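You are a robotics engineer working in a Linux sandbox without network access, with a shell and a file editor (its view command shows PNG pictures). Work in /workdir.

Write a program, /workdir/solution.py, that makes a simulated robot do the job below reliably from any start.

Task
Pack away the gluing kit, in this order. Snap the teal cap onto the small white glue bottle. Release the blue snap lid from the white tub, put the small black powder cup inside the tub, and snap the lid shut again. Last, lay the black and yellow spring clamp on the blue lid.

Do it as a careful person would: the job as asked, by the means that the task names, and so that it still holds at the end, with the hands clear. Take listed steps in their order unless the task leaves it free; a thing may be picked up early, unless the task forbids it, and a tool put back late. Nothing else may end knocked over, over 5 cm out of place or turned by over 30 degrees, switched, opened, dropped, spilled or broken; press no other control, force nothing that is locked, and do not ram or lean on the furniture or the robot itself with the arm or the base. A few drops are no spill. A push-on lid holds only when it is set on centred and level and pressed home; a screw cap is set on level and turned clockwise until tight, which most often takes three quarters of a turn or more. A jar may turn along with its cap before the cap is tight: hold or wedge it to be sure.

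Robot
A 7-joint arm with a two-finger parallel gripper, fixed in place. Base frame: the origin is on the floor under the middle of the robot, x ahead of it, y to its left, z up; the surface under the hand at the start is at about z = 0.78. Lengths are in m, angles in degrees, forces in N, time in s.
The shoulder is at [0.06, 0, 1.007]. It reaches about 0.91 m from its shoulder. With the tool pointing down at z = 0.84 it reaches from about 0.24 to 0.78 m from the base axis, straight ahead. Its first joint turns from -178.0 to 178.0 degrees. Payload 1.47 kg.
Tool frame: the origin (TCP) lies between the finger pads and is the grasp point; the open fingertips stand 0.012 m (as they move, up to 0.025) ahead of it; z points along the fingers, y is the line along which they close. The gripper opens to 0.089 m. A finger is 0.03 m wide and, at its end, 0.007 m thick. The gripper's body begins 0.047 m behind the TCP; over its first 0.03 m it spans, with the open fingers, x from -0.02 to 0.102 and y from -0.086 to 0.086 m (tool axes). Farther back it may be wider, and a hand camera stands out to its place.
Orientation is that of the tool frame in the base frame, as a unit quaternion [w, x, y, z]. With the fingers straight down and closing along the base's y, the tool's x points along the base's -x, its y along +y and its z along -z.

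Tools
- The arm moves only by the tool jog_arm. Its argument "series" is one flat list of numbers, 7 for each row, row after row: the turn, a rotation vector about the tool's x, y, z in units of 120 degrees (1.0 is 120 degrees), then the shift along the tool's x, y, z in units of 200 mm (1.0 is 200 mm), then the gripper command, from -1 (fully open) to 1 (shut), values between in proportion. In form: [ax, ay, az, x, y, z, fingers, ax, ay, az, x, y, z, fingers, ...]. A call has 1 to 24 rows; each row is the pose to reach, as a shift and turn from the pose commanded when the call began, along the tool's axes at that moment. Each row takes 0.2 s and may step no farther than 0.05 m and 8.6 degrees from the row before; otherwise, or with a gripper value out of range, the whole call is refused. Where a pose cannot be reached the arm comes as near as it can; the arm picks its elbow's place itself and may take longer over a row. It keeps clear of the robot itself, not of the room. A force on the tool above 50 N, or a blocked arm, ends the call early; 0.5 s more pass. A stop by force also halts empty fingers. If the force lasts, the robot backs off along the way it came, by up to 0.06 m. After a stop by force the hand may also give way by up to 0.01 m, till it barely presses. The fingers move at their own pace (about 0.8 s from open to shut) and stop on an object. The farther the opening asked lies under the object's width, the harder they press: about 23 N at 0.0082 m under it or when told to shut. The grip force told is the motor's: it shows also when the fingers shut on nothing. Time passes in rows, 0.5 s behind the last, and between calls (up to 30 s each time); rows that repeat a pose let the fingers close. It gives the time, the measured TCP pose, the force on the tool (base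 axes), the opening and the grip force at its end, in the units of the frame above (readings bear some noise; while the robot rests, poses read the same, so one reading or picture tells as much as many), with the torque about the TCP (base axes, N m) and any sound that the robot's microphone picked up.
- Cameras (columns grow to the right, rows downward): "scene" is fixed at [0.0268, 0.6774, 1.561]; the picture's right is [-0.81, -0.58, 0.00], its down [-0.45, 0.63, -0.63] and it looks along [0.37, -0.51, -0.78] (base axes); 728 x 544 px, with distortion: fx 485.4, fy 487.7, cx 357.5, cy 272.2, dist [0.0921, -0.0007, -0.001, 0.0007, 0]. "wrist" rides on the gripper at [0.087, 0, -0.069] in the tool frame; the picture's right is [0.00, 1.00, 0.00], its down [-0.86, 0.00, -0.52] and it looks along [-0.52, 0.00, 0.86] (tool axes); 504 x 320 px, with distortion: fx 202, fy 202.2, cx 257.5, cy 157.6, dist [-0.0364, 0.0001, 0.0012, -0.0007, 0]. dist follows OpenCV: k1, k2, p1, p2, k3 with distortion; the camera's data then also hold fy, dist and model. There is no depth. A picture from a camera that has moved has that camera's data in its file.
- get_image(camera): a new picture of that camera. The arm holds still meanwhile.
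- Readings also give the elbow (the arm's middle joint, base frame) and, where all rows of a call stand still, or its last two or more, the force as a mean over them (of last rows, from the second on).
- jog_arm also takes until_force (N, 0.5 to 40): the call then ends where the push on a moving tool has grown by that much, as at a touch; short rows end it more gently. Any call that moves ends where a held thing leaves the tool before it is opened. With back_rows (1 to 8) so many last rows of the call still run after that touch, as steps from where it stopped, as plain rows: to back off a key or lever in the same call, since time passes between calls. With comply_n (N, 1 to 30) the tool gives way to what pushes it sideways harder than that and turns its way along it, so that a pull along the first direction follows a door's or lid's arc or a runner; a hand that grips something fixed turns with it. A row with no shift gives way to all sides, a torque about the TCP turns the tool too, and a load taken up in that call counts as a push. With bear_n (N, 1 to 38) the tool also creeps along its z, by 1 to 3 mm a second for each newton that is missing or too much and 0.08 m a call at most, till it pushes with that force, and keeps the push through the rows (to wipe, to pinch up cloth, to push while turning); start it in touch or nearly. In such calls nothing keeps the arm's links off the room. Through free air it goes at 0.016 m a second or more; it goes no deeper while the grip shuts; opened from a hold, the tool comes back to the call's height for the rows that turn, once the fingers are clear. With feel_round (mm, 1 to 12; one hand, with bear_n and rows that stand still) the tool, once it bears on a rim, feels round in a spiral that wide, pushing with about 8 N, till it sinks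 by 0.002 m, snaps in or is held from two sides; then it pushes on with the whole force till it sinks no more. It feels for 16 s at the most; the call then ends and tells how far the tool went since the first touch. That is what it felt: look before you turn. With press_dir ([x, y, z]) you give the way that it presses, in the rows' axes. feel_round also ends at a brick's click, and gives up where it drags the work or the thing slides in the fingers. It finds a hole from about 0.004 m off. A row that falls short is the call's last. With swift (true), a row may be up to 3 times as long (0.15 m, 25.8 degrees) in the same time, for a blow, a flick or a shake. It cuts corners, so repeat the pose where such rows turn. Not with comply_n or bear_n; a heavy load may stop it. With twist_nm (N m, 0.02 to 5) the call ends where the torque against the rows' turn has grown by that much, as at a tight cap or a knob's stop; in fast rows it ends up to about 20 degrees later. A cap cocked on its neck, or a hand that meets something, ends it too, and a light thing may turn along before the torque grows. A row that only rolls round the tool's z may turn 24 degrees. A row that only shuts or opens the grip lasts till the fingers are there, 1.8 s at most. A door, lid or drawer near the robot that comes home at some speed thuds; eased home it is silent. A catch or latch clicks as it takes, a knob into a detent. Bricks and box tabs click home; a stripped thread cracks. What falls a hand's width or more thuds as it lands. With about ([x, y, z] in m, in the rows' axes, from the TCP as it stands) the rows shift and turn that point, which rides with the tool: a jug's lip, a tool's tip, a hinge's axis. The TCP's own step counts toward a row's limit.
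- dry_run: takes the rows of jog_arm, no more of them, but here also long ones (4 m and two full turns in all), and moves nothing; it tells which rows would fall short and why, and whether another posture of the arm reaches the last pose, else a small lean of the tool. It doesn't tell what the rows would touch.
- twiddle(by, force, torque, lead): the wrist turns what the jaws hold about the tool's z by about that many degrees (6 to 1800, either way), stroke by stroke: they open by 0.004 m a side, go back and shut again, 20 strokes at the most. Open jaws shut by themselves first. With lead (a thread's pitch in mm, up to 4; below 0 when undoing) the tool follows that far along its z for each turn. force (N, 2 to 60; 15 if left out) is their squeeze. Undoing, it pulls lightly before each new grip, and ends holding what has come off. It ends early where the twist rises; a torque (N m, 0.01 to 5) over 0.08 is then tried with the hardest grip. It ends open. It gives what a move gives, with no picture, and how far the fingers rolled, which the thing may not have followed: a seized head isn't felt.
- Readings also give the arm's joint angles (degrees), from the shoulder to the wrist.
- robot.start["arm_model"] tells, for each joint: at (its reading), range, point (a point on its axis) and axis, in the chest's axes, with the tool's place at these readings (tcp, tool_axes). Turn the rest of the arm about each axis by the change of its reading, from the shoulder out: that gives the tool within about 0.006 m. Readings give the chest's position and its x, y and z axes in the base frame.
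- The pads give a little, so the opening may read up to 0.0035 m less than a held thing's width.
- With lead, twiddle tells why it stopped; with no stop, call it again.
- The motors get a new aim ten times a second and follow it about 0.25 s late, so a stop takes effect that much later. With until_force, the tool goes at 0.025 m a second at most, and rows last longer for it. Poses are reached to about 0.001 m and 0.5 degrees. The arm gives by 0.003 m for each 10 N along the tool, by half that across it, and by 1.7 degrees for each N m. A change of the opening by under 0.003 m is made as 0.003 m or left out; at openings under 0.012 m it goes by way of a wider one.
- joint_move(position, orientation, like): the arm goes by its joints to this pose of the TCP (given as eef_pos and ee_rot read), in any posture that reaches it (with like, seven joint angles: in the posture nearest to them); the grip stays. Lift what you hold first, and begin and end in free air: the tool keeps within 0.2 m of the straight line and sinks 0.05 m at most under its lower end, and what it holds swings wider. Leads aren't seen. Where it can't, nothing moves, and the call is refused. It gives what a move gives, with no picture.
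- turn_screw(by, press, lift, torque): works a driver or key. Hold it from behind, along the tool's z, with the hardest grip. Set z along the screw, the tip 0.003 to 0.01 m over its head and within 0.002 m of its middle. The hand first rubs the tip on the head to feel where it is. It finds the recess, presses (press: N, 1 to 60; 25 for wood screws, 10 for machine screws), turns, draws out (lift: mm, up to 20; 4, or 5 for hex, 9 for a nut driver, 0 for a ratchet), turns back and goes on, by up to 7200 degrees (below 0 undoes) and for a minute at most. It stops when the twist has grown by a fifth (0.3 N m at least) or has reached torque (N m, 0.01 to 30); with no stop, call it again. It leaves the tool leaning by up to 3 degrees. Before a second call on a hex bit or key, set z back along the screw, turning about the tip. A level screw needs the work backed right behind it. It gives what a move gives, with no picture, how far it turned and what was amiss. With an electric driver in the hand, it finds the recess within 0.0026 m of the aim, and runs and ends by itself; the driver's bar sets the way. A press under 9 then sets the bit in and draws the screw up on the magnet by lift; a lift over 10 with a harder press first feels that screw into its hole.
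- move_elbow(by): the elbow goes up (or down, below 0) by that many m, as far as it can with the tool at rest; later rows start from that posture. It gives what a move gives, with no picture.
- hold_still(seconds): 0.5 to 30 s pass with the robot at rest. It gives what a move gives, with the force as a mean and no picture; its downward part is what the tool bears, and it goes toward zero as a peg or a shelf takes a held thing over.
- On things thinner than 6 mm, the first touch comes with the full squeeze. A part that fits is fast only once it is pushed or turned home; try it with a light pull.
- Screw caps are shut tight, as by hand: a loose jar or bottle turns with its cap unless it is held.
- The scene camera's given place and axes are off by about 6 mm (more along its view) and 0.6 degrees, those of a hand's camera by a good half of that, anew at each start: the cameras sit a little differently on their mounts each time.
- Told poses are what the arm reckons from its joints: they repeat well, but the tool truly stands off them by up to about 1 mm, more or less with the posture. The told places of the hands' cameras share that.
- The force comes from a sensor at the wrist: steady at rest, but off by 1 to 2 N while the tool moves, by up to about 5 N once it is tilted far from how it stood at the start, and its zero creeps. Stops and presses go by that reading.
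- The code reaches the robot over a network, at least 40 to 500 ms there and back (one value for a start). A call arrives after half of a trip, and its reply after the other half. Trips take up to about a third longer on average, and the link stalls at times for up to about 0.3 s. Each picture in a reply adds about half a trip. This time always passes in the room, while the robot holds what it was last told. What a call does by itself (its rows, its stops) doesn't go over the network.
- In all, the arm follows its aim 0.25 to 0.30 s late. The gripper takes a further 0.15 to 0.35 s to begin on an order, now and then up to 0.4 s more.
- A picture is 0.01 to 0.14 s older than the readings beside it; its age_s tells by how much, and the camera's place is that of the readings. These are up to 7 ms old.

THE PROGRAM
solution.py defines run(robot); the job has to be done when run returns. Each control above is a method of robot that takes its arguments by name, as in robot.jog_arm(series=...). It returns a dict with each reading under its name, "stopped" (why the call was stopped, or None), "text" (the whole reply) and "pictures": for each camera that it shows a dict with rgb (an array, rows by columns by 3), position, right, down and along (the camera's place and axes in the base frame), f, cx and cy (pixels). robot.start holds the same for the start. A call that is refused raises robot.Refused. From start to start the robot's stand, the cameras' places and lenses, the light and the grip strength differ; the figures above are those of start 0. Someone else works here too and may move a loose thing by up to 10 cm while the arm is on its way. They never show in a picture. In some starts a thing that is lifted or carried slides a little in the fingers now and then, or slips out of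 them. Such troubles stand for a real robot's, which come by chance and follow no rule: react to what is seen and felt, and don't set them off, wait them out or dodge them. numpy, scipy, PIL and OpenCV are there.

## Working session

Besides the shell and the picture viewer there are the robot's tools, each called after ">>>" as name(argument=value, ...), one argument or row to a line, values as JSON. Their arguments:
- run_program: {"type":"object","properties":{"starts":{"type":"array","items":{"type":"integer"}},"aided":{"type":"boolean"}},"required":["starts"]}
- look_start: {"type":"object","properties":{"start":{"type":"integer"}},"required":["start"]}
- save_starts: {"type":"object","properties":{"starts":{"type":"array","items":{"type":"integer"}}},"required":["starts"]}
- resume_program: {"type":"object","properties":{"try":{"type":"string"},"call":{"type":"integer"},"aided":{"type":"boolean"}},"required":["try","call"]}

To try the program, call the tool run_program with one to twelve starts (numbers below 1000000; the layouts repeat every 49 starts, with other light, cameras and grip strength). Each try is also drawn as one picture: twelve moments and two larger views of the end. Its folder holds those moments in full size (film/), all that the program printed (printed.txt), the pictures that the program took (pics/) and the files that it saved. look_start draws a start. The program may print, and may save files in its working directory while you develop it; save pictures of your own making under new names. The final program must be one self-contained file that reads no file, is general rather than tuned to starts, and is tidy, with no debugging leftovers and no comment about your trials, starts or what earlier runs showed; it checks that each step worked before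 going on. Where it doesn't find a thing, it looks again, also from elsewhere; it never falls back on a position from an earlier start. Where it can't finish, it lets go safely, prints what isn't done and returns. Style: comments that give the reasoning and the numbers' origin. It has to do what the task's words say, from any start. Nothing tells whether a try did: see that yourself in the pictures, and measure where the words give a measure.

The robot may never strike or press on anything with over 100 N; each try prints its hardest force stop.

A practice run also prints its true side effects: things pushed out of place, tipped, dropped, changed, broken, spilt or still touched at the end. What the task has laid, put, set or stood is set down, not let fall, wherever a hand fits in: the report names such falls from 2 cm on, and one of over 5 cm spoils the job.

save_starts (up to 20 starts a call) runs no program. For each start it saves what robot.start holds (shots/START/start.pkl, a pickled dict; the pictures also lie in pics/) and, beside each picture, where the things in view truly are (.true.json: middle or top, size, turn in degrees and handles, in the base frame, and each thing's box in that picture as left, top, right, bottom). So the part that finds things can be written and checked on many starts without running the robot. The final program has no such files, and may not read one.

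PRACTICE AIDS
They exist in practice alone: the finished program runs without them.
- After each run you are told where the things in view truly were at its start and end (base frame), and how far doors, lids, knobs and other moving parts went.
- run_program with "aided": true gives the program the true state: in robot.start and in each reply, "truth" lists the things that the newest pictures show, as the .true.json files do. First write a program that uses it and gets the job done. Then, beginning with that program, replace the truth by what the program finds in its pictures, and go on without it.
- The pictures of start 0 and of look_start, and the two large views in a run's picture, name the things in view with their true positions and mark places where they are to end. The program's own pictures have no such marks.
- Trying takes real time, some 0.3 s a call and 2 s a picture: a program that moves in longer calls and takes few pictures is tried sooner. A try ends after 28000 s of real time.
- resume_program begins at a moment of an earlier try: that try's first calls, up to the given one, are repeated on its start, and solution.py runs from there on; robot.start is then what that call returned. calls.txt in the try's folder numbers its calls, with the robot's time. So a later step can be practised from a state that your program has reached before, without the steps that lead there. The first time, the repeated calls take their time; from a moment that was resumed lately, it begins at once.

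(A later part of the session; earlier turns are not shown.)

```bash
cd /workdir; ls; cat lib0.py; echo ------; cat solution.py | tail -60; ls runs
```

```text
last.sh
lib0.py
mont.py
pics
runs
shots
solution.py
start0
tab.py
import numpy as np, cv2, pickle
from scipy.spatial.transform import Rotation as Rot
def quat2R(q): return Rot.from_quat([q[1],q[2],q[3],q[0]]).as_matrix()
def R2quat(R):
    q=Rot.from_matrix(R).as_quat(); return [float(x) for x in (q[3],q[0],q[1],q[2])]
DOWN=np.diag([-1.,1,-1])
def ori(yaw=0,pitch=0,roll=0):
    # yaw about base z; pitch>0 tips the fingers forward (away from the camera side)
    return Rot.from_euler('z',yaw,degrees=True).as_matrix()@Rot.from_euler('y',-pitch,degrees=True).as_matrix()@Rot.from_euler('x',roll,degrees=True).as_matrix()@DOWN
def dirv(yaw): return np.array([np.cos(np.radians(yaw)),np.sin(np.radians(yaw)),0])
Z=np.array([0,0,1.])
class Arm:
    def __init__(s,robot):
        s.r=robot; s.last=robot.start; s.g=s.gcmd(robot.start['grip_width']) if robot.start['grasp_force']<5 else 1.; s.n=0
        s.sync()
    def sync(s):
        s.p=np.array(s.last['eef_pos']); s.R=quat2R(s.last['ee_rot'])
    def gcmd(s,w): return float(np.clip(1-2*w/0.089,-1,1))
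    def home(s,p,yaw):
        az=np.degrees(np.arctan2(p[1],p[0]-.06)); j7=(az-yaw)%360-180
        s.last=s.r.joint_move(position=[float(x) for x in p],orientation=R2quat(ori(yaw)),like=[float(az),0,0,100,0,85,float(j7)]); s.sync()
    def go(s,p=None,R=None,w=None,step=0.045,ang=8,hold=0,**kw):
        p=s.p if p is None else np.array(p,float); R=s.R if R is None else R
        if w is not None: s.g=s.gcmd(w)
        rv=Rot.from_matrix(s.R.T@R).as_rotvec()
        n=int(max(1,np.ceil(np.linalg.norm(p-s.p)/step),np.ceil(np.degrees(np.linalg.norm(rv))/ang)))
        poses=[(s.p+(p-s.p)*i/n,s.R@Rot.from_rotvec(rv*i/n).as_matrix()) for i in range(1,n+1)]+[(p,R)]*hold
        return s.path(poses,**kw)
    def fine(s,p=None,R=None,**kw):
        p=s.p if p is None else np.array(p,float); R=s.R if R is None else R
        s.go(p,R,hold=1,**kw)
        for i in range(2):
            if np.linalg.norm(s.p-p)>.0003: s.go(p,R,hold=1)
    def grip(s,w):
        s.g=s.gcmd(w); s.last=s.r.jog_arm(series=[0,0,0,0,0,0,s.g]); s.sync()
    def path(s,poses,**kw):
        while poses:
            c,poses=poses[:24],poses[24:]
            ser=[]
            for p,R in c:
                ser+=list(np.degrees(Rot.from_matrix(s.R.T@R).as_rotvec())/120)+list(s.R.T@(p-s.p)/0.2)+[s.g]
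            s.last=s.r.jog_arm(series=[float(x) for x in ser],**kw)
            s.sync()
            if s.last['stopped']: break
            if np.linalg.norm(s.p-c[-1][0])>.015: print('FELL SHORT',c[-1][0],s.last['text']); raise RuntimeError('short')
            if poses: s.p,s.R=c[-1]
        return s.last
    def still(s,t=.5):
        s.last=s.r.hold_still(seconds=t); s.sync(); return np.array(s.last['wrist_force'])
    def show(s,tag=''):
        l=s.last
        extra=[x for x in l['text'].split('\n') if not x.startswith(('time_s','eef_pos','ee_rot','wrist_force','torque','grip_width','grasp_force','joint angles','elbow','chest','joints allow'))]
        print('--',tag,'t',l['time_s'],'p',l['eef_pos'],'q',l['ee_rot'],'F',l['wrist_force'],'T',l['torque'],'w',l['grip_width'],l['grasp_force'],'j',l['joint angles'],l['stopped'],extra)
    def pic(s,name,cam='wrist'):
        r=s.r.get_image(camera=cam); p=r['pictures'][cam]
        pickle.dump((p,{k:v for k,v in r.items() if k!='pictures'},{k:v for k,v in s.last.items() if k!='pictures'}),open(name+'.pkl','wb'))
        cv2.imwrite(name+'.png',p['rgb'][...,::-1])
        s.truth=r.get('truth')
        return p
    def tell(s,*names):
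        for t in (s.last.get('truth') or []):
            if t['name'] in names: print('    ',t['name'],t['centre'],'tilt',t['tilt'],'yaw',t['yaw'],t['foot_top_z'])
def rel(a,rows,**kw):
    # rows: list of (rotvec deg in base axes, shift in base axes), relative to the commanded pose
    ser=[]
    for rv,d in rows: ser+=list(a.R.T@np.array(rv,float)/120)+list(a.R.T@np.array(d,float)/.2)+[a.g]
    if 'about' in kw: kw['about']=[float(x) for x in a.R.T@(np.array(kw['about'])-a.p)]
    a.last=a.r.jog_arm(series=[float(x) for x in ser],**kw); a.sync()
def brief(a,tag=''):
    l=a.last; R=quat2R(l['ee_rot']); tilt=np.degrees(np.arccos(-R[2,2]))
    extra=[x for x in l['text'].split('\n') if not x.startswith(('time_s','eef_pos','ee_rot','wrist_force','torque','grip_width','grasp_force','joint angles','elbow','chest','joints allow','mean force'))]
    T={t['name']:t for t in (l.get('truth') or [])}
    s=' '.join('%s %s t%s'%(n[-3:],T[n]['centre'],T[n]['tilt']) for n in getattr(a,'watch',('soda tub','tub lid')) if n in T)
    print(tag,'p',l['eef_pos'],'tilt %.1f'%tilt,'F',l['wrist_force'],'T',l['torque'],'w',l['grip_width'],l['grasp_force'],'|',s,extra if extra else '')
O=np.zeros(3)
------
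        s.go(p,R,hold=1,**kw)
        for i in range(2):
            if np.linalg.norm(s.p-p)>.0003: s.go(p,R,hold=1)
    def grip(s,w):
        s.g=s.gcmd(w); s.last=s.r.jog_arm(series=[0,0,0,0,0,0,s.g]); s.sync()
    def path(s,poses,**kw):
        while poses:
            c,poses=poses[:24],poses[24:]
            ser=[]
            for p,R in c:
                ser+=list(np.degrees(Rot.from_matrix(s.R.T@R).as_rotvec())/120)+list(s.R.T@(p-s.p)/0.2)+[s.g]
            s.last=s.r.jog_arm(series=[float(x) for x in ser],**kw)
            s.sync()
            if s.last['stopped']: break
            if np.linalg.norm(s.p-c[-1][0])>.015: print('FELL SHORT',c[-1][0],s.last['text']); raise RuntimeError('short')
            if poses: s.p,s.R=c[-1]
        return s.last
    def still(s,t=.5):
        s.last=s.r.hold_still(seconds=t); s.sync(); return np.array(s.last['wrist_force'])
    def show(s,tag=''):
        l=s.last
        extra=[x for x in l['text'].split('\n') if not x.startswith(('time_s','eef_pos','ee_rot','wrist_force','torque','grip_width','grasp_force','joint angles','elbow','chest','joints allow'))]
        print('--',tag,'t',l['time_s'],'p',l['eef_pos'],'q',l['ee_rot'],'F',l['wrist_force'],'T',l['torque'],'w',l['grip_width'],l['grasp_force'],'j',l['joint angles'],l['stopped'],extra)
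    def pic(s,name,cam='wrist'):
        r=s.r.get_image(camera=cam); p=r['pictures'][cam]
        pickle.dump((p,{k:v for k,v in r.items() if k!='pictures'},{k:v for k,v in s.last.items() if k!='pictures'}),open(name+'.pkl','wb'))
        cv2.imwrite(name+'.png',p['rgb'][...,::-1])
        s.truth=r.get('truth')
        return p
    def tell(s,*names):
        for t in (s.last.get('truth') or []):
            if t['name'] in names: print('    ',t['name'],t['centre'],'tilt',t['tilt'],'yaw',t['yaw'],t['foot_top_z'])
def rel(a,rows,**kw):
    # rows: list of (rotvec deg in base axes, shift in base axes), relative to the commanded pose
    ser=[]
    for rv,d in rows: ser+=list(a.R.T@np.array(rv,float)/120)+list(a.R.T@np.array(d,float)/.2)+[a.g]
    if 'about' in kw: kw['about']=[float(x) for x in a.R.T@(np.array(kw['about'])-a.p)]
    a.last=a.r.jog_arm(series=[float(x) for x in ser],**kw); a.sync()
def brief(a,tag=''):
    l=a.last; R=quat2R(l['ee_rot']); tilt=np.degrees(np.arccos(-R[2,2]))
    extra=[x for x in l['text'].split('\n') if not x.startswith(('time_s','eef_pos','ee_rot','wrist_force','torque','grip_width','grasp_force','joint angles','elbow','chest','joints allow','mean force'))]
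    T={t['name']:t for t in (l.get('truth') or [])}
    s=' '.join('%s %s t%s'%(n[-3:],T[n]['centre'],T[n]['tilt']) for n in getattr(a,'watch',('soda tub','tub lid')) if n in T)
    print(tag,'p',l['eef_pos'],'tilt %.1f'%tilt,'F',l['wrist_force'],'T',l['torque'],'w',l['grip_width'],l['grasp_force'],'|',s,extra if extra else '')
O=np.zeros(3)
def tr(a,n):
    for t in a.last['truth']:
        if t['name']==n: return np.array(t['centre'])
def run(robot):
    a=Arm(robot); a.watch=('small powder cup','soda tub'); y=-45
    a.go(a.p+Z*.08)
    for w in (.024,.032,.038,.044):
        tub=tr(a,'soda tub')*[1,1,0]
        a.go(tub+Z*.89,w=w); a.fine(tub+Z*.87,ori(y)); a.go(a.p-Z*.06,step=.004,until_force=1.5); print(w,end=' '); brief(a,'deep'); a.pic('d%d'%(w*1000)); a.go(tub+Z*.9)
    for dep,w in ((.005,.038),(.005,.044),(.009,.035),(.009,.040),(.014,.034),(.014,.040)):
        cup=tr(a,'small powder cup')*[1,1,0]
        a.go(cup+Z*.89,w=.02); a.fine(cup+Z*(.813+.0235-dep),ori(y)); a.grip(w); print(dep,w); brief(a,'  spread')
        p=a.p.copy(); a.go(p+Z*.015,step=.005); brief(a,'  up'); a.pic('u%d_%d'%(dep*1000,w*1000))
        a.path([(p+Z*.015+dirv(k*90)*.015,ori(y)) for k in range(8)]+[(p+Z*.015,ori(y))]); a.still(3); brief(a,'  shaken')
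        a.go(p,step=.005); a.grip(.02); a.go(p+Z*.06)
002_start1
005_start14
006_start14
007_start14
008_start14
009_start14
010_start14
011_start14
012_start14
013_start14
014_start14
015_start14
016_start14
017_start14
```

View /workdir/start0/pics/000_scene.png

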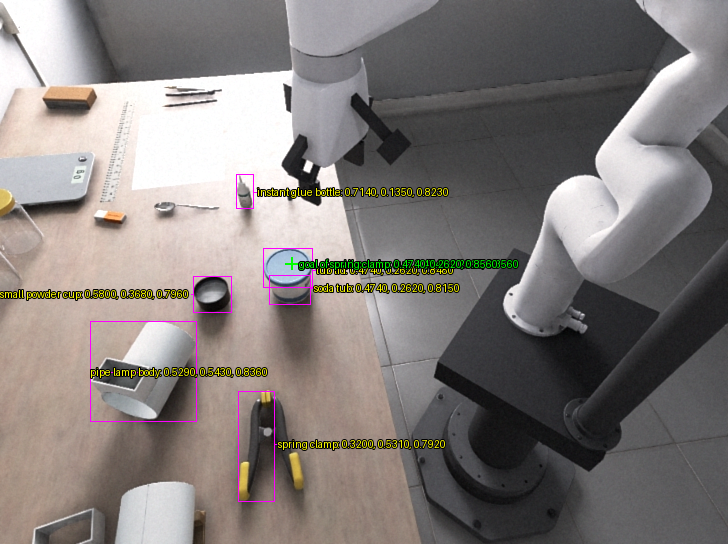

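View /workdir/start0/pics/000_wrist.png

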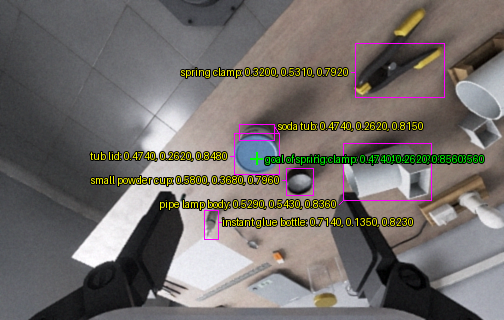

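```bash
cd /workdir; for r in 014 015 016 017; do echo == $r; ls runs/${r}_start14; cat runs/${r}_start14/printed.txt | cut -c1-260 | head -60; done
```

```text
== 014
a0.pkl
a0.png
a1.pkl
a1.png
a2.pkl
a2.png
a3.pkl
a3.png
a4.pkl
a4.png
a5.pkl
a5.png
a6.pkl
a6.png
a7.pkl
a7.png
a8.pkl
a8.png
a9.pkl
a9.png
b0.pkl
b0.png
b1.pkl
b1.png
b2.pkl
b2.png
b3.pkl
b3.png
calls.txt
film
film.png
pics
printed.txt
solution.py
 p [0.4364, 0.2128, 0.826] tilt 72.9 F [0.2, 0.1, 6.9] T [0.07, -0.19, 0.06] w 0.0779 27.3 | tub [0.439, 0.229, 0.815] t0 lid [0.438, 0.225, 0.852] t5 cup [0.544, 0.333, 0.796] t0 amp [0.285, 0.495, 0.792] t2 ['heard: pop']
open p [0.4366, 0.2126, 0.826] tilt 72.9 F [0.4, 0.3, 0.4] T [-0.12, 0.0, 0.09] w 0.0888 0.0 | tub [0.439, 0.228, 0.815] t0 lid [0.439, 0.225, 0.852] t5 cup [0.544, 0.333, 0.796] t0 amp [0.285, 0.495, 0.792] t2 
 p [0.43, 0.1828, 0.8239] tilt 72.3 F [0.2, 0.3, 0.3] T [-0.13, 0.0, 0.06] w 0.0888 0.1 | tub [0.439, 0.228, 0.815] t0 lid [0.439, 0.226, 0.852] t5 cup [0.544, 0.333, 0.796] t0 amp [0.285, 0.495, 0.792] t2 
 p [0.4223, 0.1337, 0.8339] tilt 72.2 F [0.2, 0.5, 0.4] T [-0.14, 0.01, 0.05] w 0.0888 0.1 | tub [0.439, 0.228, 0.815] t0 lid [0.439, 0.226, 0.852] t5 cup [0.544, 0.333, 0.796] t0 amp [0.285, 0.495, 0.792] t2 
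--  t 35.7 p [0.4393, 0.2259, 0.9518] q [0.0, 0.383, 0.924, 0.003] F [0.2, 0.2, -0.1] T [-0.03, 0.02, 0.0] w 0.0888 0.0 j [61.4, -5.3, -29.9, 124.7, -2.9, 59.6, -102.0] None []
down p [0.4606, 0.2038, 0.856] tilt 0.3 F [-0.2, 0.0, 0.1] T [0.02, -0.04, -0.01] w 0.0888 0.0 | tub [0.439, 0.228, 0.815] t0 lid [0.439, 0.226, 0.852] t5 cup [0.544, 0.333, 0.796] t0 amp [0.285, 0.495, 0.792] t2 
grip p [0.4607, 0.2041, 0.8563] tilt 0.3 F [-0.3, -0.1, 2.5] T [0.04, 0.03, -0.01] w 0.0853 27.7 | tub [0.439, 0.228, 0.815] t0 lid [0.439, 0.226, 0.852] t5 cup [0.544, 0.333, 0.796] t0 amp [0.285, 0.495, 0.792] t2 
lift p [0.4609, 0.2033, 0.8815] tilt 0.4 F [0.0, 0.1, 0.0] T [-0.01, -0.01, -0.02] w 0.0853 27.8 | tub [0.441, 0.23, 0.815] t0 lid [0.439, 0.225, 0.877] t5 cup [0.544, 0.333, 0.796] t0 amp [0.285, 0.495, 0.792] t2 
set p [0.5702, 0.1443, 0.7944] tilt 0.3 F [-0.3, -0.1, 0.8] T [-0.06, 0.0, -0.01] w 0.0853 27.7 | tub [0.441, 0.23, 0.815] t0 lid [0.548, 0.166, 0.79] t5 cup [0.544, 0.333, 0.796] t0 amp [0.285, 0.495, 0.792] t2 ["stopped in row 5: the force on the tool change
 p [0.5704, 0.1436, 0.8848] tilt 0.4 F [-0.5, -0.1, 0.1] T [0.02, -0.06, 0.0] w 0.0888 0.1 | tub [0.441, 0.23, 0.815] t0 lid [0.548, 0.168, 0.785] t0 cup [0.544, 0.333, 0.796] t0 amp [0.285, 0.495, 0.792] t2 
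in p [0.5439, 0.3328, 0.8249] tilt 0.3 F [-0.3, 0.0, 0.3] T [0.01, -0.05, -0.01] w 0.0244 0.1 | tub [0.441, 0.23, 0.815] t0 lid [0.548, 0.168, 0.785] t0 cup [0.544, 0.333, 0.796] t0 amp [0.285, 0.495, 0.792] t2 
spread p [0.5439, 0.3329, 0.8253] tilt 0.3 F [-0.4, -0.1, 0.4] T [-0.01, -0.04, -0.02] w 0.0611 0.0 | tub [0.441, 0.23, 0.815] t0 lid [0.548, 0.168, 0.785] t0 cup [0.542, 0.334, 0.796] t0 amp [0.285, 0.495, 0.792] t2 
up p [0.5439, 0.3328, 0.9004] tilt 0.5 F [-0.2, 0.0, 0.0] T [-0.02, -0.03, -0.01] w 0.0596 0.1 | tub [0.441, 0.23, 0.815] t0 lid [0.548, 0.168, 0.785] t0 cup [0.547, 0.327, 0.796] t0 amp [0.285, 0.495, 0.792] t2 
cup down p [0.4406, 0.2301, 0.87] tilt 0.2 F [0.1, 0.1, 0.6] T [0.02, -0.03, -0.02] w 0.0596 0.1 | tub [0.441, 0.23, 0.815] t0 lid [0.548, 0.168, 0.785] t0 cup [0.547, 0.327, 0.796] t0 amp [0.285, 0.495, 0.792] t2 ["stopped in row 9: the force on the tool chan
 p [0.4405, 0.23, 0.8701] tilt 0.3 F [-0.4, 0.3, -0.1] T [-0.03, -0.05, -0.01] w 0.0252 0.0 | tub [0.441, 0.23, 0.815] t0 lid [0.548, 0.168, 0.785] t0 cup [0.547, 0.327, 0.796] t0 amp [0.285, 0.495, 0.792] t2 
 p [0.4406, 0.2305, 0.951] tilt 0.5 F [-0.3, -0.1, 0.2] T [0.03, -0.03, -0.01] w 0.0252 0.1 | tub [0.441, 0.23, 0.815] t0 lid [0.548, 0.168, 0.785] t0 cup [0.547, 0.327, 0.796] t0 amp [0.285, 0.495, 0.792] t2 
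table p [0.5695, 0.1451, 0.7944] tilt 0.4 F [-0.2, 0.0, 0.0] T [0.0, -0.03, -0.01] w 0.0888 0.0 | tub [0.441, 0.23, 0.815] t0 lid [0.548, 0.168, 0.785] t0 cup [0.547, 0.327, 0.796] t0 amp [0.285, 0.495, 0.792] t2 
grip p [0.5705, 0.1458, 0.7976] tilt 0.4 F [0.2, 0.1, 1.9] T [-0.02, -0.06, 0.0] w 0.0844 27.8 | tub [0.441, 0.23, 0.815] t0 lid [0.548, 0.168, 0.785] t0 cup [0.547, 0.327, 0.796] t0 amp [0.285, 0.495, 0.792] t2 
 p [0.5696, 0.1452, 0.8818] tilt 0.5 F [0.0, 0.2, -0.1] T [-0.02, -0.01, -0.02] w 0.0844 27.6 | tub [0.441, 0.23, 0.815] t0 lid [0.547, 0.168, 0.869] t0 cup [0.547, 0.327, 0.796] t0 amp [0.285, 0.495, 0.792] t2 
lid down p [0.4631, 0.2075, 0.8621] tilt 0.1 F [-0.5, -0.1, 0.5] T [0.01, -0.08, -0.01] w 0.0844 27.2 | tub [0.441, 0.23, 0.815] t0 lid [0.441, 0.23, 0.85] t0 cup [0.547, 0.327, 0.796] t0 amp [0.285, 0.495, 0.792] t2 ["stopped in row 7: the force on the tool c
 p [0.4636, 0.2074, 0.9024] tilt 0.3 F [-0.3, 0.3, 0.4] T [-0.03, -0.07, -0.02] w 0.0888 0.0 | tub [0.441, 0.23, 0.815] t0 lid [0.441, 0.23, 0.849] t0 cup [0.547, 0.327, 0.796] t0 amp [0.285, 0.495, 0.792] t2 
touch p [0.442, 0.2297, 0.8784] tilt 0.3 F [-0.4, 0.0, 0.5] T [-0.01, -0.07, -0.02] w 0.0 21.5 | tub [0.441, 0.23, 0.815] t0 lid [0.441, 0.23, 0.849] t0 cup [0.547, 0.327, 0.796] t0 amp [0.285, 0.495, 0.792] t2 ["stopped in row 6: the force on the tool changed
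bear p [0.4419, 0.2302, 0.8782] tilt 0.1 F [-0.4, 0.4, 3.9] T [-0.01, -0.09, -0.02] w 0.0 22.2 | tub [0.441, 0.23, 0.815] t0 lid [0.441, 0.231, 0.849] t0 cup [0.547, 0.327, 0.796] t0 amp [0.285, 0.495, 0.792] t2 
bear p [0.4421, 0.2303, 0.8779] tilt 0.2 F [-1.1, -1.5, 9.2] T [-0.06, -0.03, -0.01] w 0.0 22.0 | tub [0.441, 0.23, 0.815] t0 lid [0.441, 0.231, 0.849] t0 cup [0.547, 0.327, 0.796] t0 amp [0.285, 0.495, 0.792] t2 
bear p [0.4424, 0.2305, 0.8777] tilt 0.2 F [-2.8, -2.7, 14.9] T [-0.08, 0.01, -0.01] w 0.0 21.7 | tub [0.441, 0.231, 0.815] t0 lid [0.441, 0.231, 0.849] t0 cup [0.547, 0.327, 0.796] t0 amp [0.285, 0.495, 0.792] t2 
bear p [0.4425, 0.2307, 0.8766] tilt 0.3 F [-4.7, -2.9, 20.3] T [-0.1, 0.03, -0.02] w 0.0 22.1 | tub [0.442, 0.231, 0.815] t0 lid [0.442, 0.231, 0.848] t0 cup [0.547, 0.327, 0.796] t0 amp [0.285, 0.495, 0.792] t2 ['heard: snap']
 p [0.4413, 0.2301, 0.9164] tilt 0.2 F [-0.1, 0.2, -0.1] T [-0.01, -0.02, -0.02] w 0.0 22.4 | tub [0.44, 0.23, 0.815] t0 lid [0.44, 0.23, 0.848] t0 cup [0.547, 0.327, 0.796] t0 amp [0.285, 0.495, 0.792] t2 
== 015
calls.txt
film
film.png
pics
printed.txt
s.pkl
s.png
solution.py
w30.pkl
w30.png
w34.pkl
w34.png
w38.pkl
w38.png
w42.pkl
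w42.png
w46.pkl
w46.png
w50.pkl
w50.png
w54.pkl
w54.png
 p [0.5439, 0.333, 0.9005] tilt 0.5 F [-0.2, 0.0, 0.0] T [-0.02, -0.03, -0.01] w 0.0596 0.1 | cup [0.547, 0.327, 0.796] t0 
spread p [0.5438, 0.3331, 0.9005] tilt 0.0 F [-0.4, -0.1, 0.1] T [0.01, -0.06, -0.01] w 0.0296 0.0 | cup [0.547, 0.327, 0.796] t0 
spread p [0.5438, 0.3331, 0.9004] tilt 0.0 F [-0.1, 0.0, 0.0] T [0.0, -0.02, -0.01] w 0.0336 0.1 | cup [0.547, 0.327, 0.796] t0 
spread p [0.5438, 0.3331, 0.9005] tilt 0.0 F [-0.4, 0.0, 0.0] T [-0.01, -0.06, 0.0] w 0.0376 0.1 | cup [0.547, 0.327, 0.796] t0 
spread p [0.5438, 0.3331, 0.9004] tilt 0.0 F [-0.4, 0.0, 0.0] T [0.0, -0.06, -0.01] w 0.0416 0.0 | cup [0.547, 0.327, 0.796] t0 
spread p [0.5438, 0.3331, 0.9004] tilt 0.0 F [-0.3, -0.2, -0.1] T [0.02, -0.04, -0.01] w 0.0456 0.0 | cup [0.547, 0.327, 0.796] t0 
spread p [0.5438, 0.3331, 0.9005] tilt 0.0 F [-0.3, -0.1, -0.1] T [0.02, -0.05, 0.0] w 0.0496 0.1 | cup [0.547, 0.327, 0.796] t0 
spread p [0.5438, 0.3331, 0.9005] tilt 0.0 F [-0.4, 0.0, 0.0] T [0.01, -0.06, -0.01] w 0.0536 0.1 | cup [0.547, 0.327, 0.796] t0 
== 016
calls.txt
film
film.png
pics
printed.txt
s.pkl
s.png
solution.py
w30.pkl
w30.png
w34.pkl
w34.png
w38.pkl
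w38.png
w42.pkl
w42.png
w46.pkl
w46.png
w50.pkl
w50.png
w54.pkl
w54.png
 p [0.5439, 0.3328, 0.825] tilt 0.3 F [-0.3, 0.0, 0.3] T [0.01, -0.05, -0.01] w 0.0244 0.1 | cup [0.544, 0.333, 0.796] t0 
spread p [0.5439, 0.3329, 0.8252] tilt 0.3 F [-0.4, 0.1, 0.5] T [-0.03, -0.06, -0.02] w 0.0288 0.1 | cup [0.544, 0.333, 0.796] t0 
spread p [0.544, 0.3328, 0.8252] tilt 0.3 F [0.1, -0.1, 0.4] T [-0.02, -0.03, -0.01] w 0.0332 0.1 | cup [0.544, 0.332, 0.796] t0 
spread p [0.5439, 0.3329, 0.825] tilt 0.3 F [-0.3, 0.0, -0.4] T [0.01, -0.03, -0.01] w 0.038 0.0 | cup [0.544, 0.333, 0.797] t1 
spread p [0.5439, 0.3328, 0.8247] tilt 0.3 F [-0.2, 0.0, -0.6] T [0.0, -0.02, -0.01] w 0.0424 0.2 | cup [0.544, 0.333, 0.797] t1 
spread p [0.544, 0.3328, 0.8255] tilt 0.3 F [-0.3, 0.1, -0.5] T [-0.01, -0.05, -0.02] w 0.0468 0.0 | cup [0.544, 0.333, 0.799] t2 
spread p [0.5439, 0.3328, 0.8252] tilt 0.3 F [-0.3, 0.2, -0.6] T [-0.03, -0.05, -0.02] w 0.0504 0.1 | cup [0.544, 0.333, 0.799] t2 
spread p [0.5439, 0.3327, 0.8249] tilt 0.3 F [-0.3, 0.1, 0.1] T [-0.02, -0.05, -0.02] w 0.0552 0.0 | cup [0.544, 0.333, 0.8] t3 
== 017
calls.txt
d24.pkl
d24.png
d32.pkl
d32.png
d38.pkl
d38.png
d44.pkl
d44.png
film
film.png
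pics
printed.txt
solution.py
u14_34.pkl
u14_34.png
u14_40.pkl
u14_40.png
u5_38.pkl
u5_38.png
u5_44.pkl
u5_44.png
u9_35.pkl
u9_35.png
u9_40.pkl
u9_40.png
0.024 deep p [0.4416, 0.2302, 0.8225] tilt 0.1 F [-0.5, -0.2, 0.6] T [0.03, -0.07, -0.01] w 0.0244 0.1 | cup [0.544, 0.333, 0.796] t0 tub [0.441, 0.231, 0.815] t0 ["stopped in row 15: the force on the tool changed by as much as was asked; the commanded pose no
0.032 deep p [0.442, 0.2318, 0.8258] tilt 0.3 F [-0.3, -0.1, 0.9] T [0.02, -0.06, -0.01] w 0.0315 0.1 | cup [0.544, 0.333, 0.796] t0 tub [0.442, 0.232, 0.815] t0 ["stopped in row 13: the force on the tool changed by as much as was asked; the commanded pose now
0.038 deep p [0.4431, 0.2323, 0.8282] tilt 0.0 F [-0.8, -0.1, 1.0] T [0.02, -0.09, -0.01] w 0.0372 0.0 | cup [0.544, 0.333, 0.796] t0 tub [0.443, 0.232, 0.815] t0 ["stopped in row 13: the force on the tool changed by as much as was asked; the commanded pose no
0.044 deep p [0.4433, 0.2327, 0.8315] tilt 0.1 F [-0.2, 0.3, 1.0] T [-0.04, -0.04, -0.02] w 0.0437 0.1 | cup [0.544, 0.333, 0.796] t0 tub [0.443, 0.232, 0.815] t0 ["stopped in row 12: the force on the tool changed by as much as was asked; the commanded pose no
0.005 0.038
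  spread p [0.544, 0.3336, 0.8315] tilt 0.3 F [-0.2, 0.3, -0.3] T [-0.03, -0.04, -0.02] w 0.0372 0.0 | cup [0.544, 0.333, 0.797] t1 tub [0.442, 0.232, 0.815] t0 
  up p [0.544, 0.333, 0.8459] tilt 0.2 F [-0.2, 0.4, -0.7] T [-0.04, -0.02, -0.03] w 0.0372 0.0 | cup [0.544, 0.333, 0.808] t0 tub [0.442, 0.232, 0.815] t0 
  shaken p [0.5439, 0.3334, 0.847] tilt 0.2 F [-0.3, 0.2, -0.5] T [-0.03, -0.04, -0.01] w 0.0367 0.1 | cup [0.544, 0.333, 0.81] t1 tub [0.442, 0.232, 0.815] t0 
0.005 0.044
  spread p [0.544, 0.3337, 0.8308] tilt 0.2 F [-0.5, 0.1, -0.4] T [-0.01, -0.06, 0.0] w 0.0443 0.0 | cup [0.544, 0.334, 0.798] t0 tub [0.442, 0.232, 0.815] t0 
  up p [0.5439, 0.3339, 0.846] tilt 0.2 F [-0.2, 0.2, -0.3] T [-0.03, -0.04, -0.02] w 0.0443 0.2 | cup [0.544, 0.334, 0.813] t0 tub [0.442, 0.232, 0.815] t0 
  shaken p [0.5436, 0.3341, 0.8455] tilt 0.2 F [-0.2, 0.0, -0.8] T [0.0, -0.05, 0.0] w 0.0443 0.0 | cup [0.543, 0.334, 0.812] t0 tub [0.442, 0.232, 0.815] t0 
0.009 0.035
  spread p [0.5439, 0.3337, 0.8275] tilt 0.5 F [-0.3, 0.2, 0.0] T [-0.03, -0.07, -0.01] w 0.0353 0.1 | cup [0.544, 0.334, 0.797] t1 tub [0.442, 0.232, 0.815] t0 
  up p [0.5435, 0.3339, 0.8425] tilt 0.5 F [-0.1, 0.2, -0.6] T [-0.03, -0.01, -0.01] w 0.0353 0.1 | cup [0.544, 0.334, 0.812] t0 tub [0.442, 0.232, 0.815] t0 
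  shaken p [0.5447, 0.3339, 0.8424] tilt 0.1 F [0.0, 0.0, -0.4] T [0.0, 0.0, -0.02] w 0.0353 0.0 | cup [0.545, 0.334, 0.812] t0 tub [0.442, 0.232, 0.815] t0 
0.009 0.04
  spread p [0.5436, 0.3342, 0.827] tilt 0.3 F [0.0, 0.0, 0.2] T [0.01, -0.02, 0.0] w 0.0397 0.0 | cup [0.544, 0.334, 0.797] t1 tub [0.442, 0.232, 0.815] t0 
  up p [0.5441, 0.3345, 0.8421] tilt 0.3 F [-0.3, 0.4, -0.6] T [-0.06, -0.04, -0.02] w 0.0397 0.1 | cup [0.544, 0.334, 0.812] t1 tub [0.442, 0.232, 0.815] t0 
  shaken p [0.5437, 0.3345, 0.8419] tilt 0.1 F [-0.2, 0.1, 0.5] T [0.0, -0.03, -0.01] w 0.0397 0.0 | cup [0.529, 0.34, 0.796] t0 tub [0.442, 0.232, 0.815] t0 
0.014 0.034
  spread p [0.5389, 0.3479, 0.8227] tilt 0.1 F [-0.5, 0.5, -0.2] T [-0.07, -0.07, -0.02] w 0.0328 0.1 | cup [0.539, 0.348, 0.796] t0 tub [0.442, 0.232, 0.815] t0 
  up p [0.5398, 0.3478, 0.8372] tilt 0.1 F [-0.3, 0.1, -0.6] T [-0.02, -0.04, -0.02] w 0.0328 0.1 | cup [0.539, 0.348, 0.811] t0 tub [0.442, 0.232, 0.815] t0 
  shaken p [0.5386, 0.3481, 0.8371] tilt 0.3 F [-0.2, 0.3, -0.3] T [-0.05, -0.02, -0.02] w 0.0328 0.0 | cup [0.538, 0.348, 0.811] t0 tub [0.442, 0.232, 0.815] t0 
0.014 0.04
  spread p [0.538, 0.3478, 0.8225] tilt 0.4 F [0.0, 0.4, -0.2] T [-0.07, -0.01, -0.02] w 0.0399 0.1 | cup [0.538, 0.348, 0.797] t1 tub [0.442, 0.232, 0.815] t0 
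  up p [0.5381, 0.3486, 0.8378] tilt 0.4 F [-0.2, 0.4, -0.7] T [-0.06, -0.03, -0.02] w 0.0399 0.2 | cup [0.538, 0.349, 0.812] t1 tub [0.442, 0.232, 0.815] t0 
  shaken p [0.5383, 0.348, 0.8373] tilt 0.4 F [0.0, 0.4, -0.8] T [-0.07, 0.01, -0.01] w 0.0399 0.0 | cup [0.538, 0.348, 0.812] t1 tub [0.442, 0.232, 0.815] t0 
```

```bash
cd /workdir; python3 -c "
import json
for t in json.load(open('shots/14/pics/000_scene.true.json')): print(t)
" | cut -c1-400; cat last.sh; cat mont.py
```

```text
time_s
things
#!/bin/bash
cat $(ls -d /workdir/runs/* | tail -${1:-1} | head -1)/printed.txt | sed 's/ j \[[^]]*\]//; s/None \[\]//; s/None \[.mean force/[mean/'
import sys,cv2,numpy as np
# mont.py out cols scale files...
out,cols,sc=sys.argv[1],int(sys.argv[2]),float(sys.argv[3])
ims=[cv2.imread(f) for f in sys.argv[4:]]
ims=[cv2.resize(i,None,fx=sc,fy=sc,interpolation=cv2.INTER_CUBIC) for i in ims]
for i,f in zip(ims,sys.argv[4:]): cv2.putText(i,'/'.join(f.split('/')[-2:]),(4,14),0,.45,(0,255,255),1)
h=max(i.shape[0] for i in ims); w=max(i.shape[1] for i in ims)
rows=-(-len(ims)//cols); M=np.zeros((rows*h,cols*w,3),np.uint8)
for k,i in enumerate(ims): M[k//cols*h:k//cols*h+i.shape[0],k%cols*w:k%cols*w+i.shape[1]]=i
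cv2.imwrite(out,M)
```

```bash
cd /workdir; python3 mont.py pics/m1.png 4 0.9 $(for i in 1 2 3 4 5 6 7 8 9 10 11 12 13 14 15 16; do echo shots/$i/pics/000_wrist.png; done); python3 -c "
import json
for t in json.load(open('shots/14/pics/000_scene.true.json'))['things']: print(t)
" | cut -c1-330; grep -h stopped runs/017_start14/printed.txt | head -2
```

```text
{'name': 'instant glue bottle', 'centre': [0.679, 0.099, 0.823], 'size': [0.028, 0.028, 0.086], 'yaw': -45.0, 'tilt': 0, 'foot_top_z': [0.78, 0.866], 'box': [439, 467, 465, 500]}
{'name': 'soda tub', 'centre': [0.438, 0.226, 0.815], 'size': [0.084, 0.084, 0.069], 'yaw': -45.0, 'tilt': 0, 'foot_top_z': [0.78, 0.849], 'box': [411, 302, 460, 335]}
{'name': 'small powder cup', 'centre': [0.544, 0.333, 0.796], 'size': [0.064, 0.064, 0.033], 'yaw': -45.0, 'tilt': 0, 'foot_top_z': [0.78, 0.813], 'box': [506, 313, 552, 358]}
{'name': 'spring clamp', 'centre': [0.285, 0.495, 0.792], 'size': [0.152, 0.043, 0.023], 'yaw': -45.0, 'tilt': 2, 'foot_top_z': [0.779, 0.806], 'handles': [[0.244, 0.506, 0.791]], 'box': [493, 170, 531, 227]}
{'name': 'tub lid', 'centre': [0.438, 0.226, 0.848], 'size': [0.092, 0.092, 0.01], 'yaw': -45.0, 'tilt': 0, 'foot_top_z': [0.843, 0.853], 'box': [409, 268, 468, 320]}
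{'name': 'glue cap', 'centre': [0.608, 0.029, 0.794], 'size': [0.014, 0.014, 0.028], 'yaw': -45.0, 'tilt': 0, 'foot_top_z': [0.78, 0.808], 'box': [373, 455, 382, 470]}
0.024 deep p [0.4416, 0.2302, 0.8225] tilt 0.1 F [-0.5, -0.2, 0.6] T [0.03, -0.07, -0.01] w 0.0244 0.1 | cup [0.544, 0.333, 0.796] t0 tub [0.441, 0.231, 0.815] t0 ["stopped in row 15: the force on the tool changed by as much as was asked; the commanded pose now lies on the row's line, as far along as the tool got"]
0.032 deep p [0.442, 0.2318, 0.8258] tilt 0.3 F [-0.3, -0.1, 0.9] T [0.02, -0.06, -0.01] w 0.0315 0.1 | cup [0.544, 0.333, 0.796] t0 tub [0.442, 0.232, 0.815] t0 ["stopped in row 13: the force on the tool changed by as much as was asked; the commanded pose now lies on the row's line, as far along as the tool got"]
```

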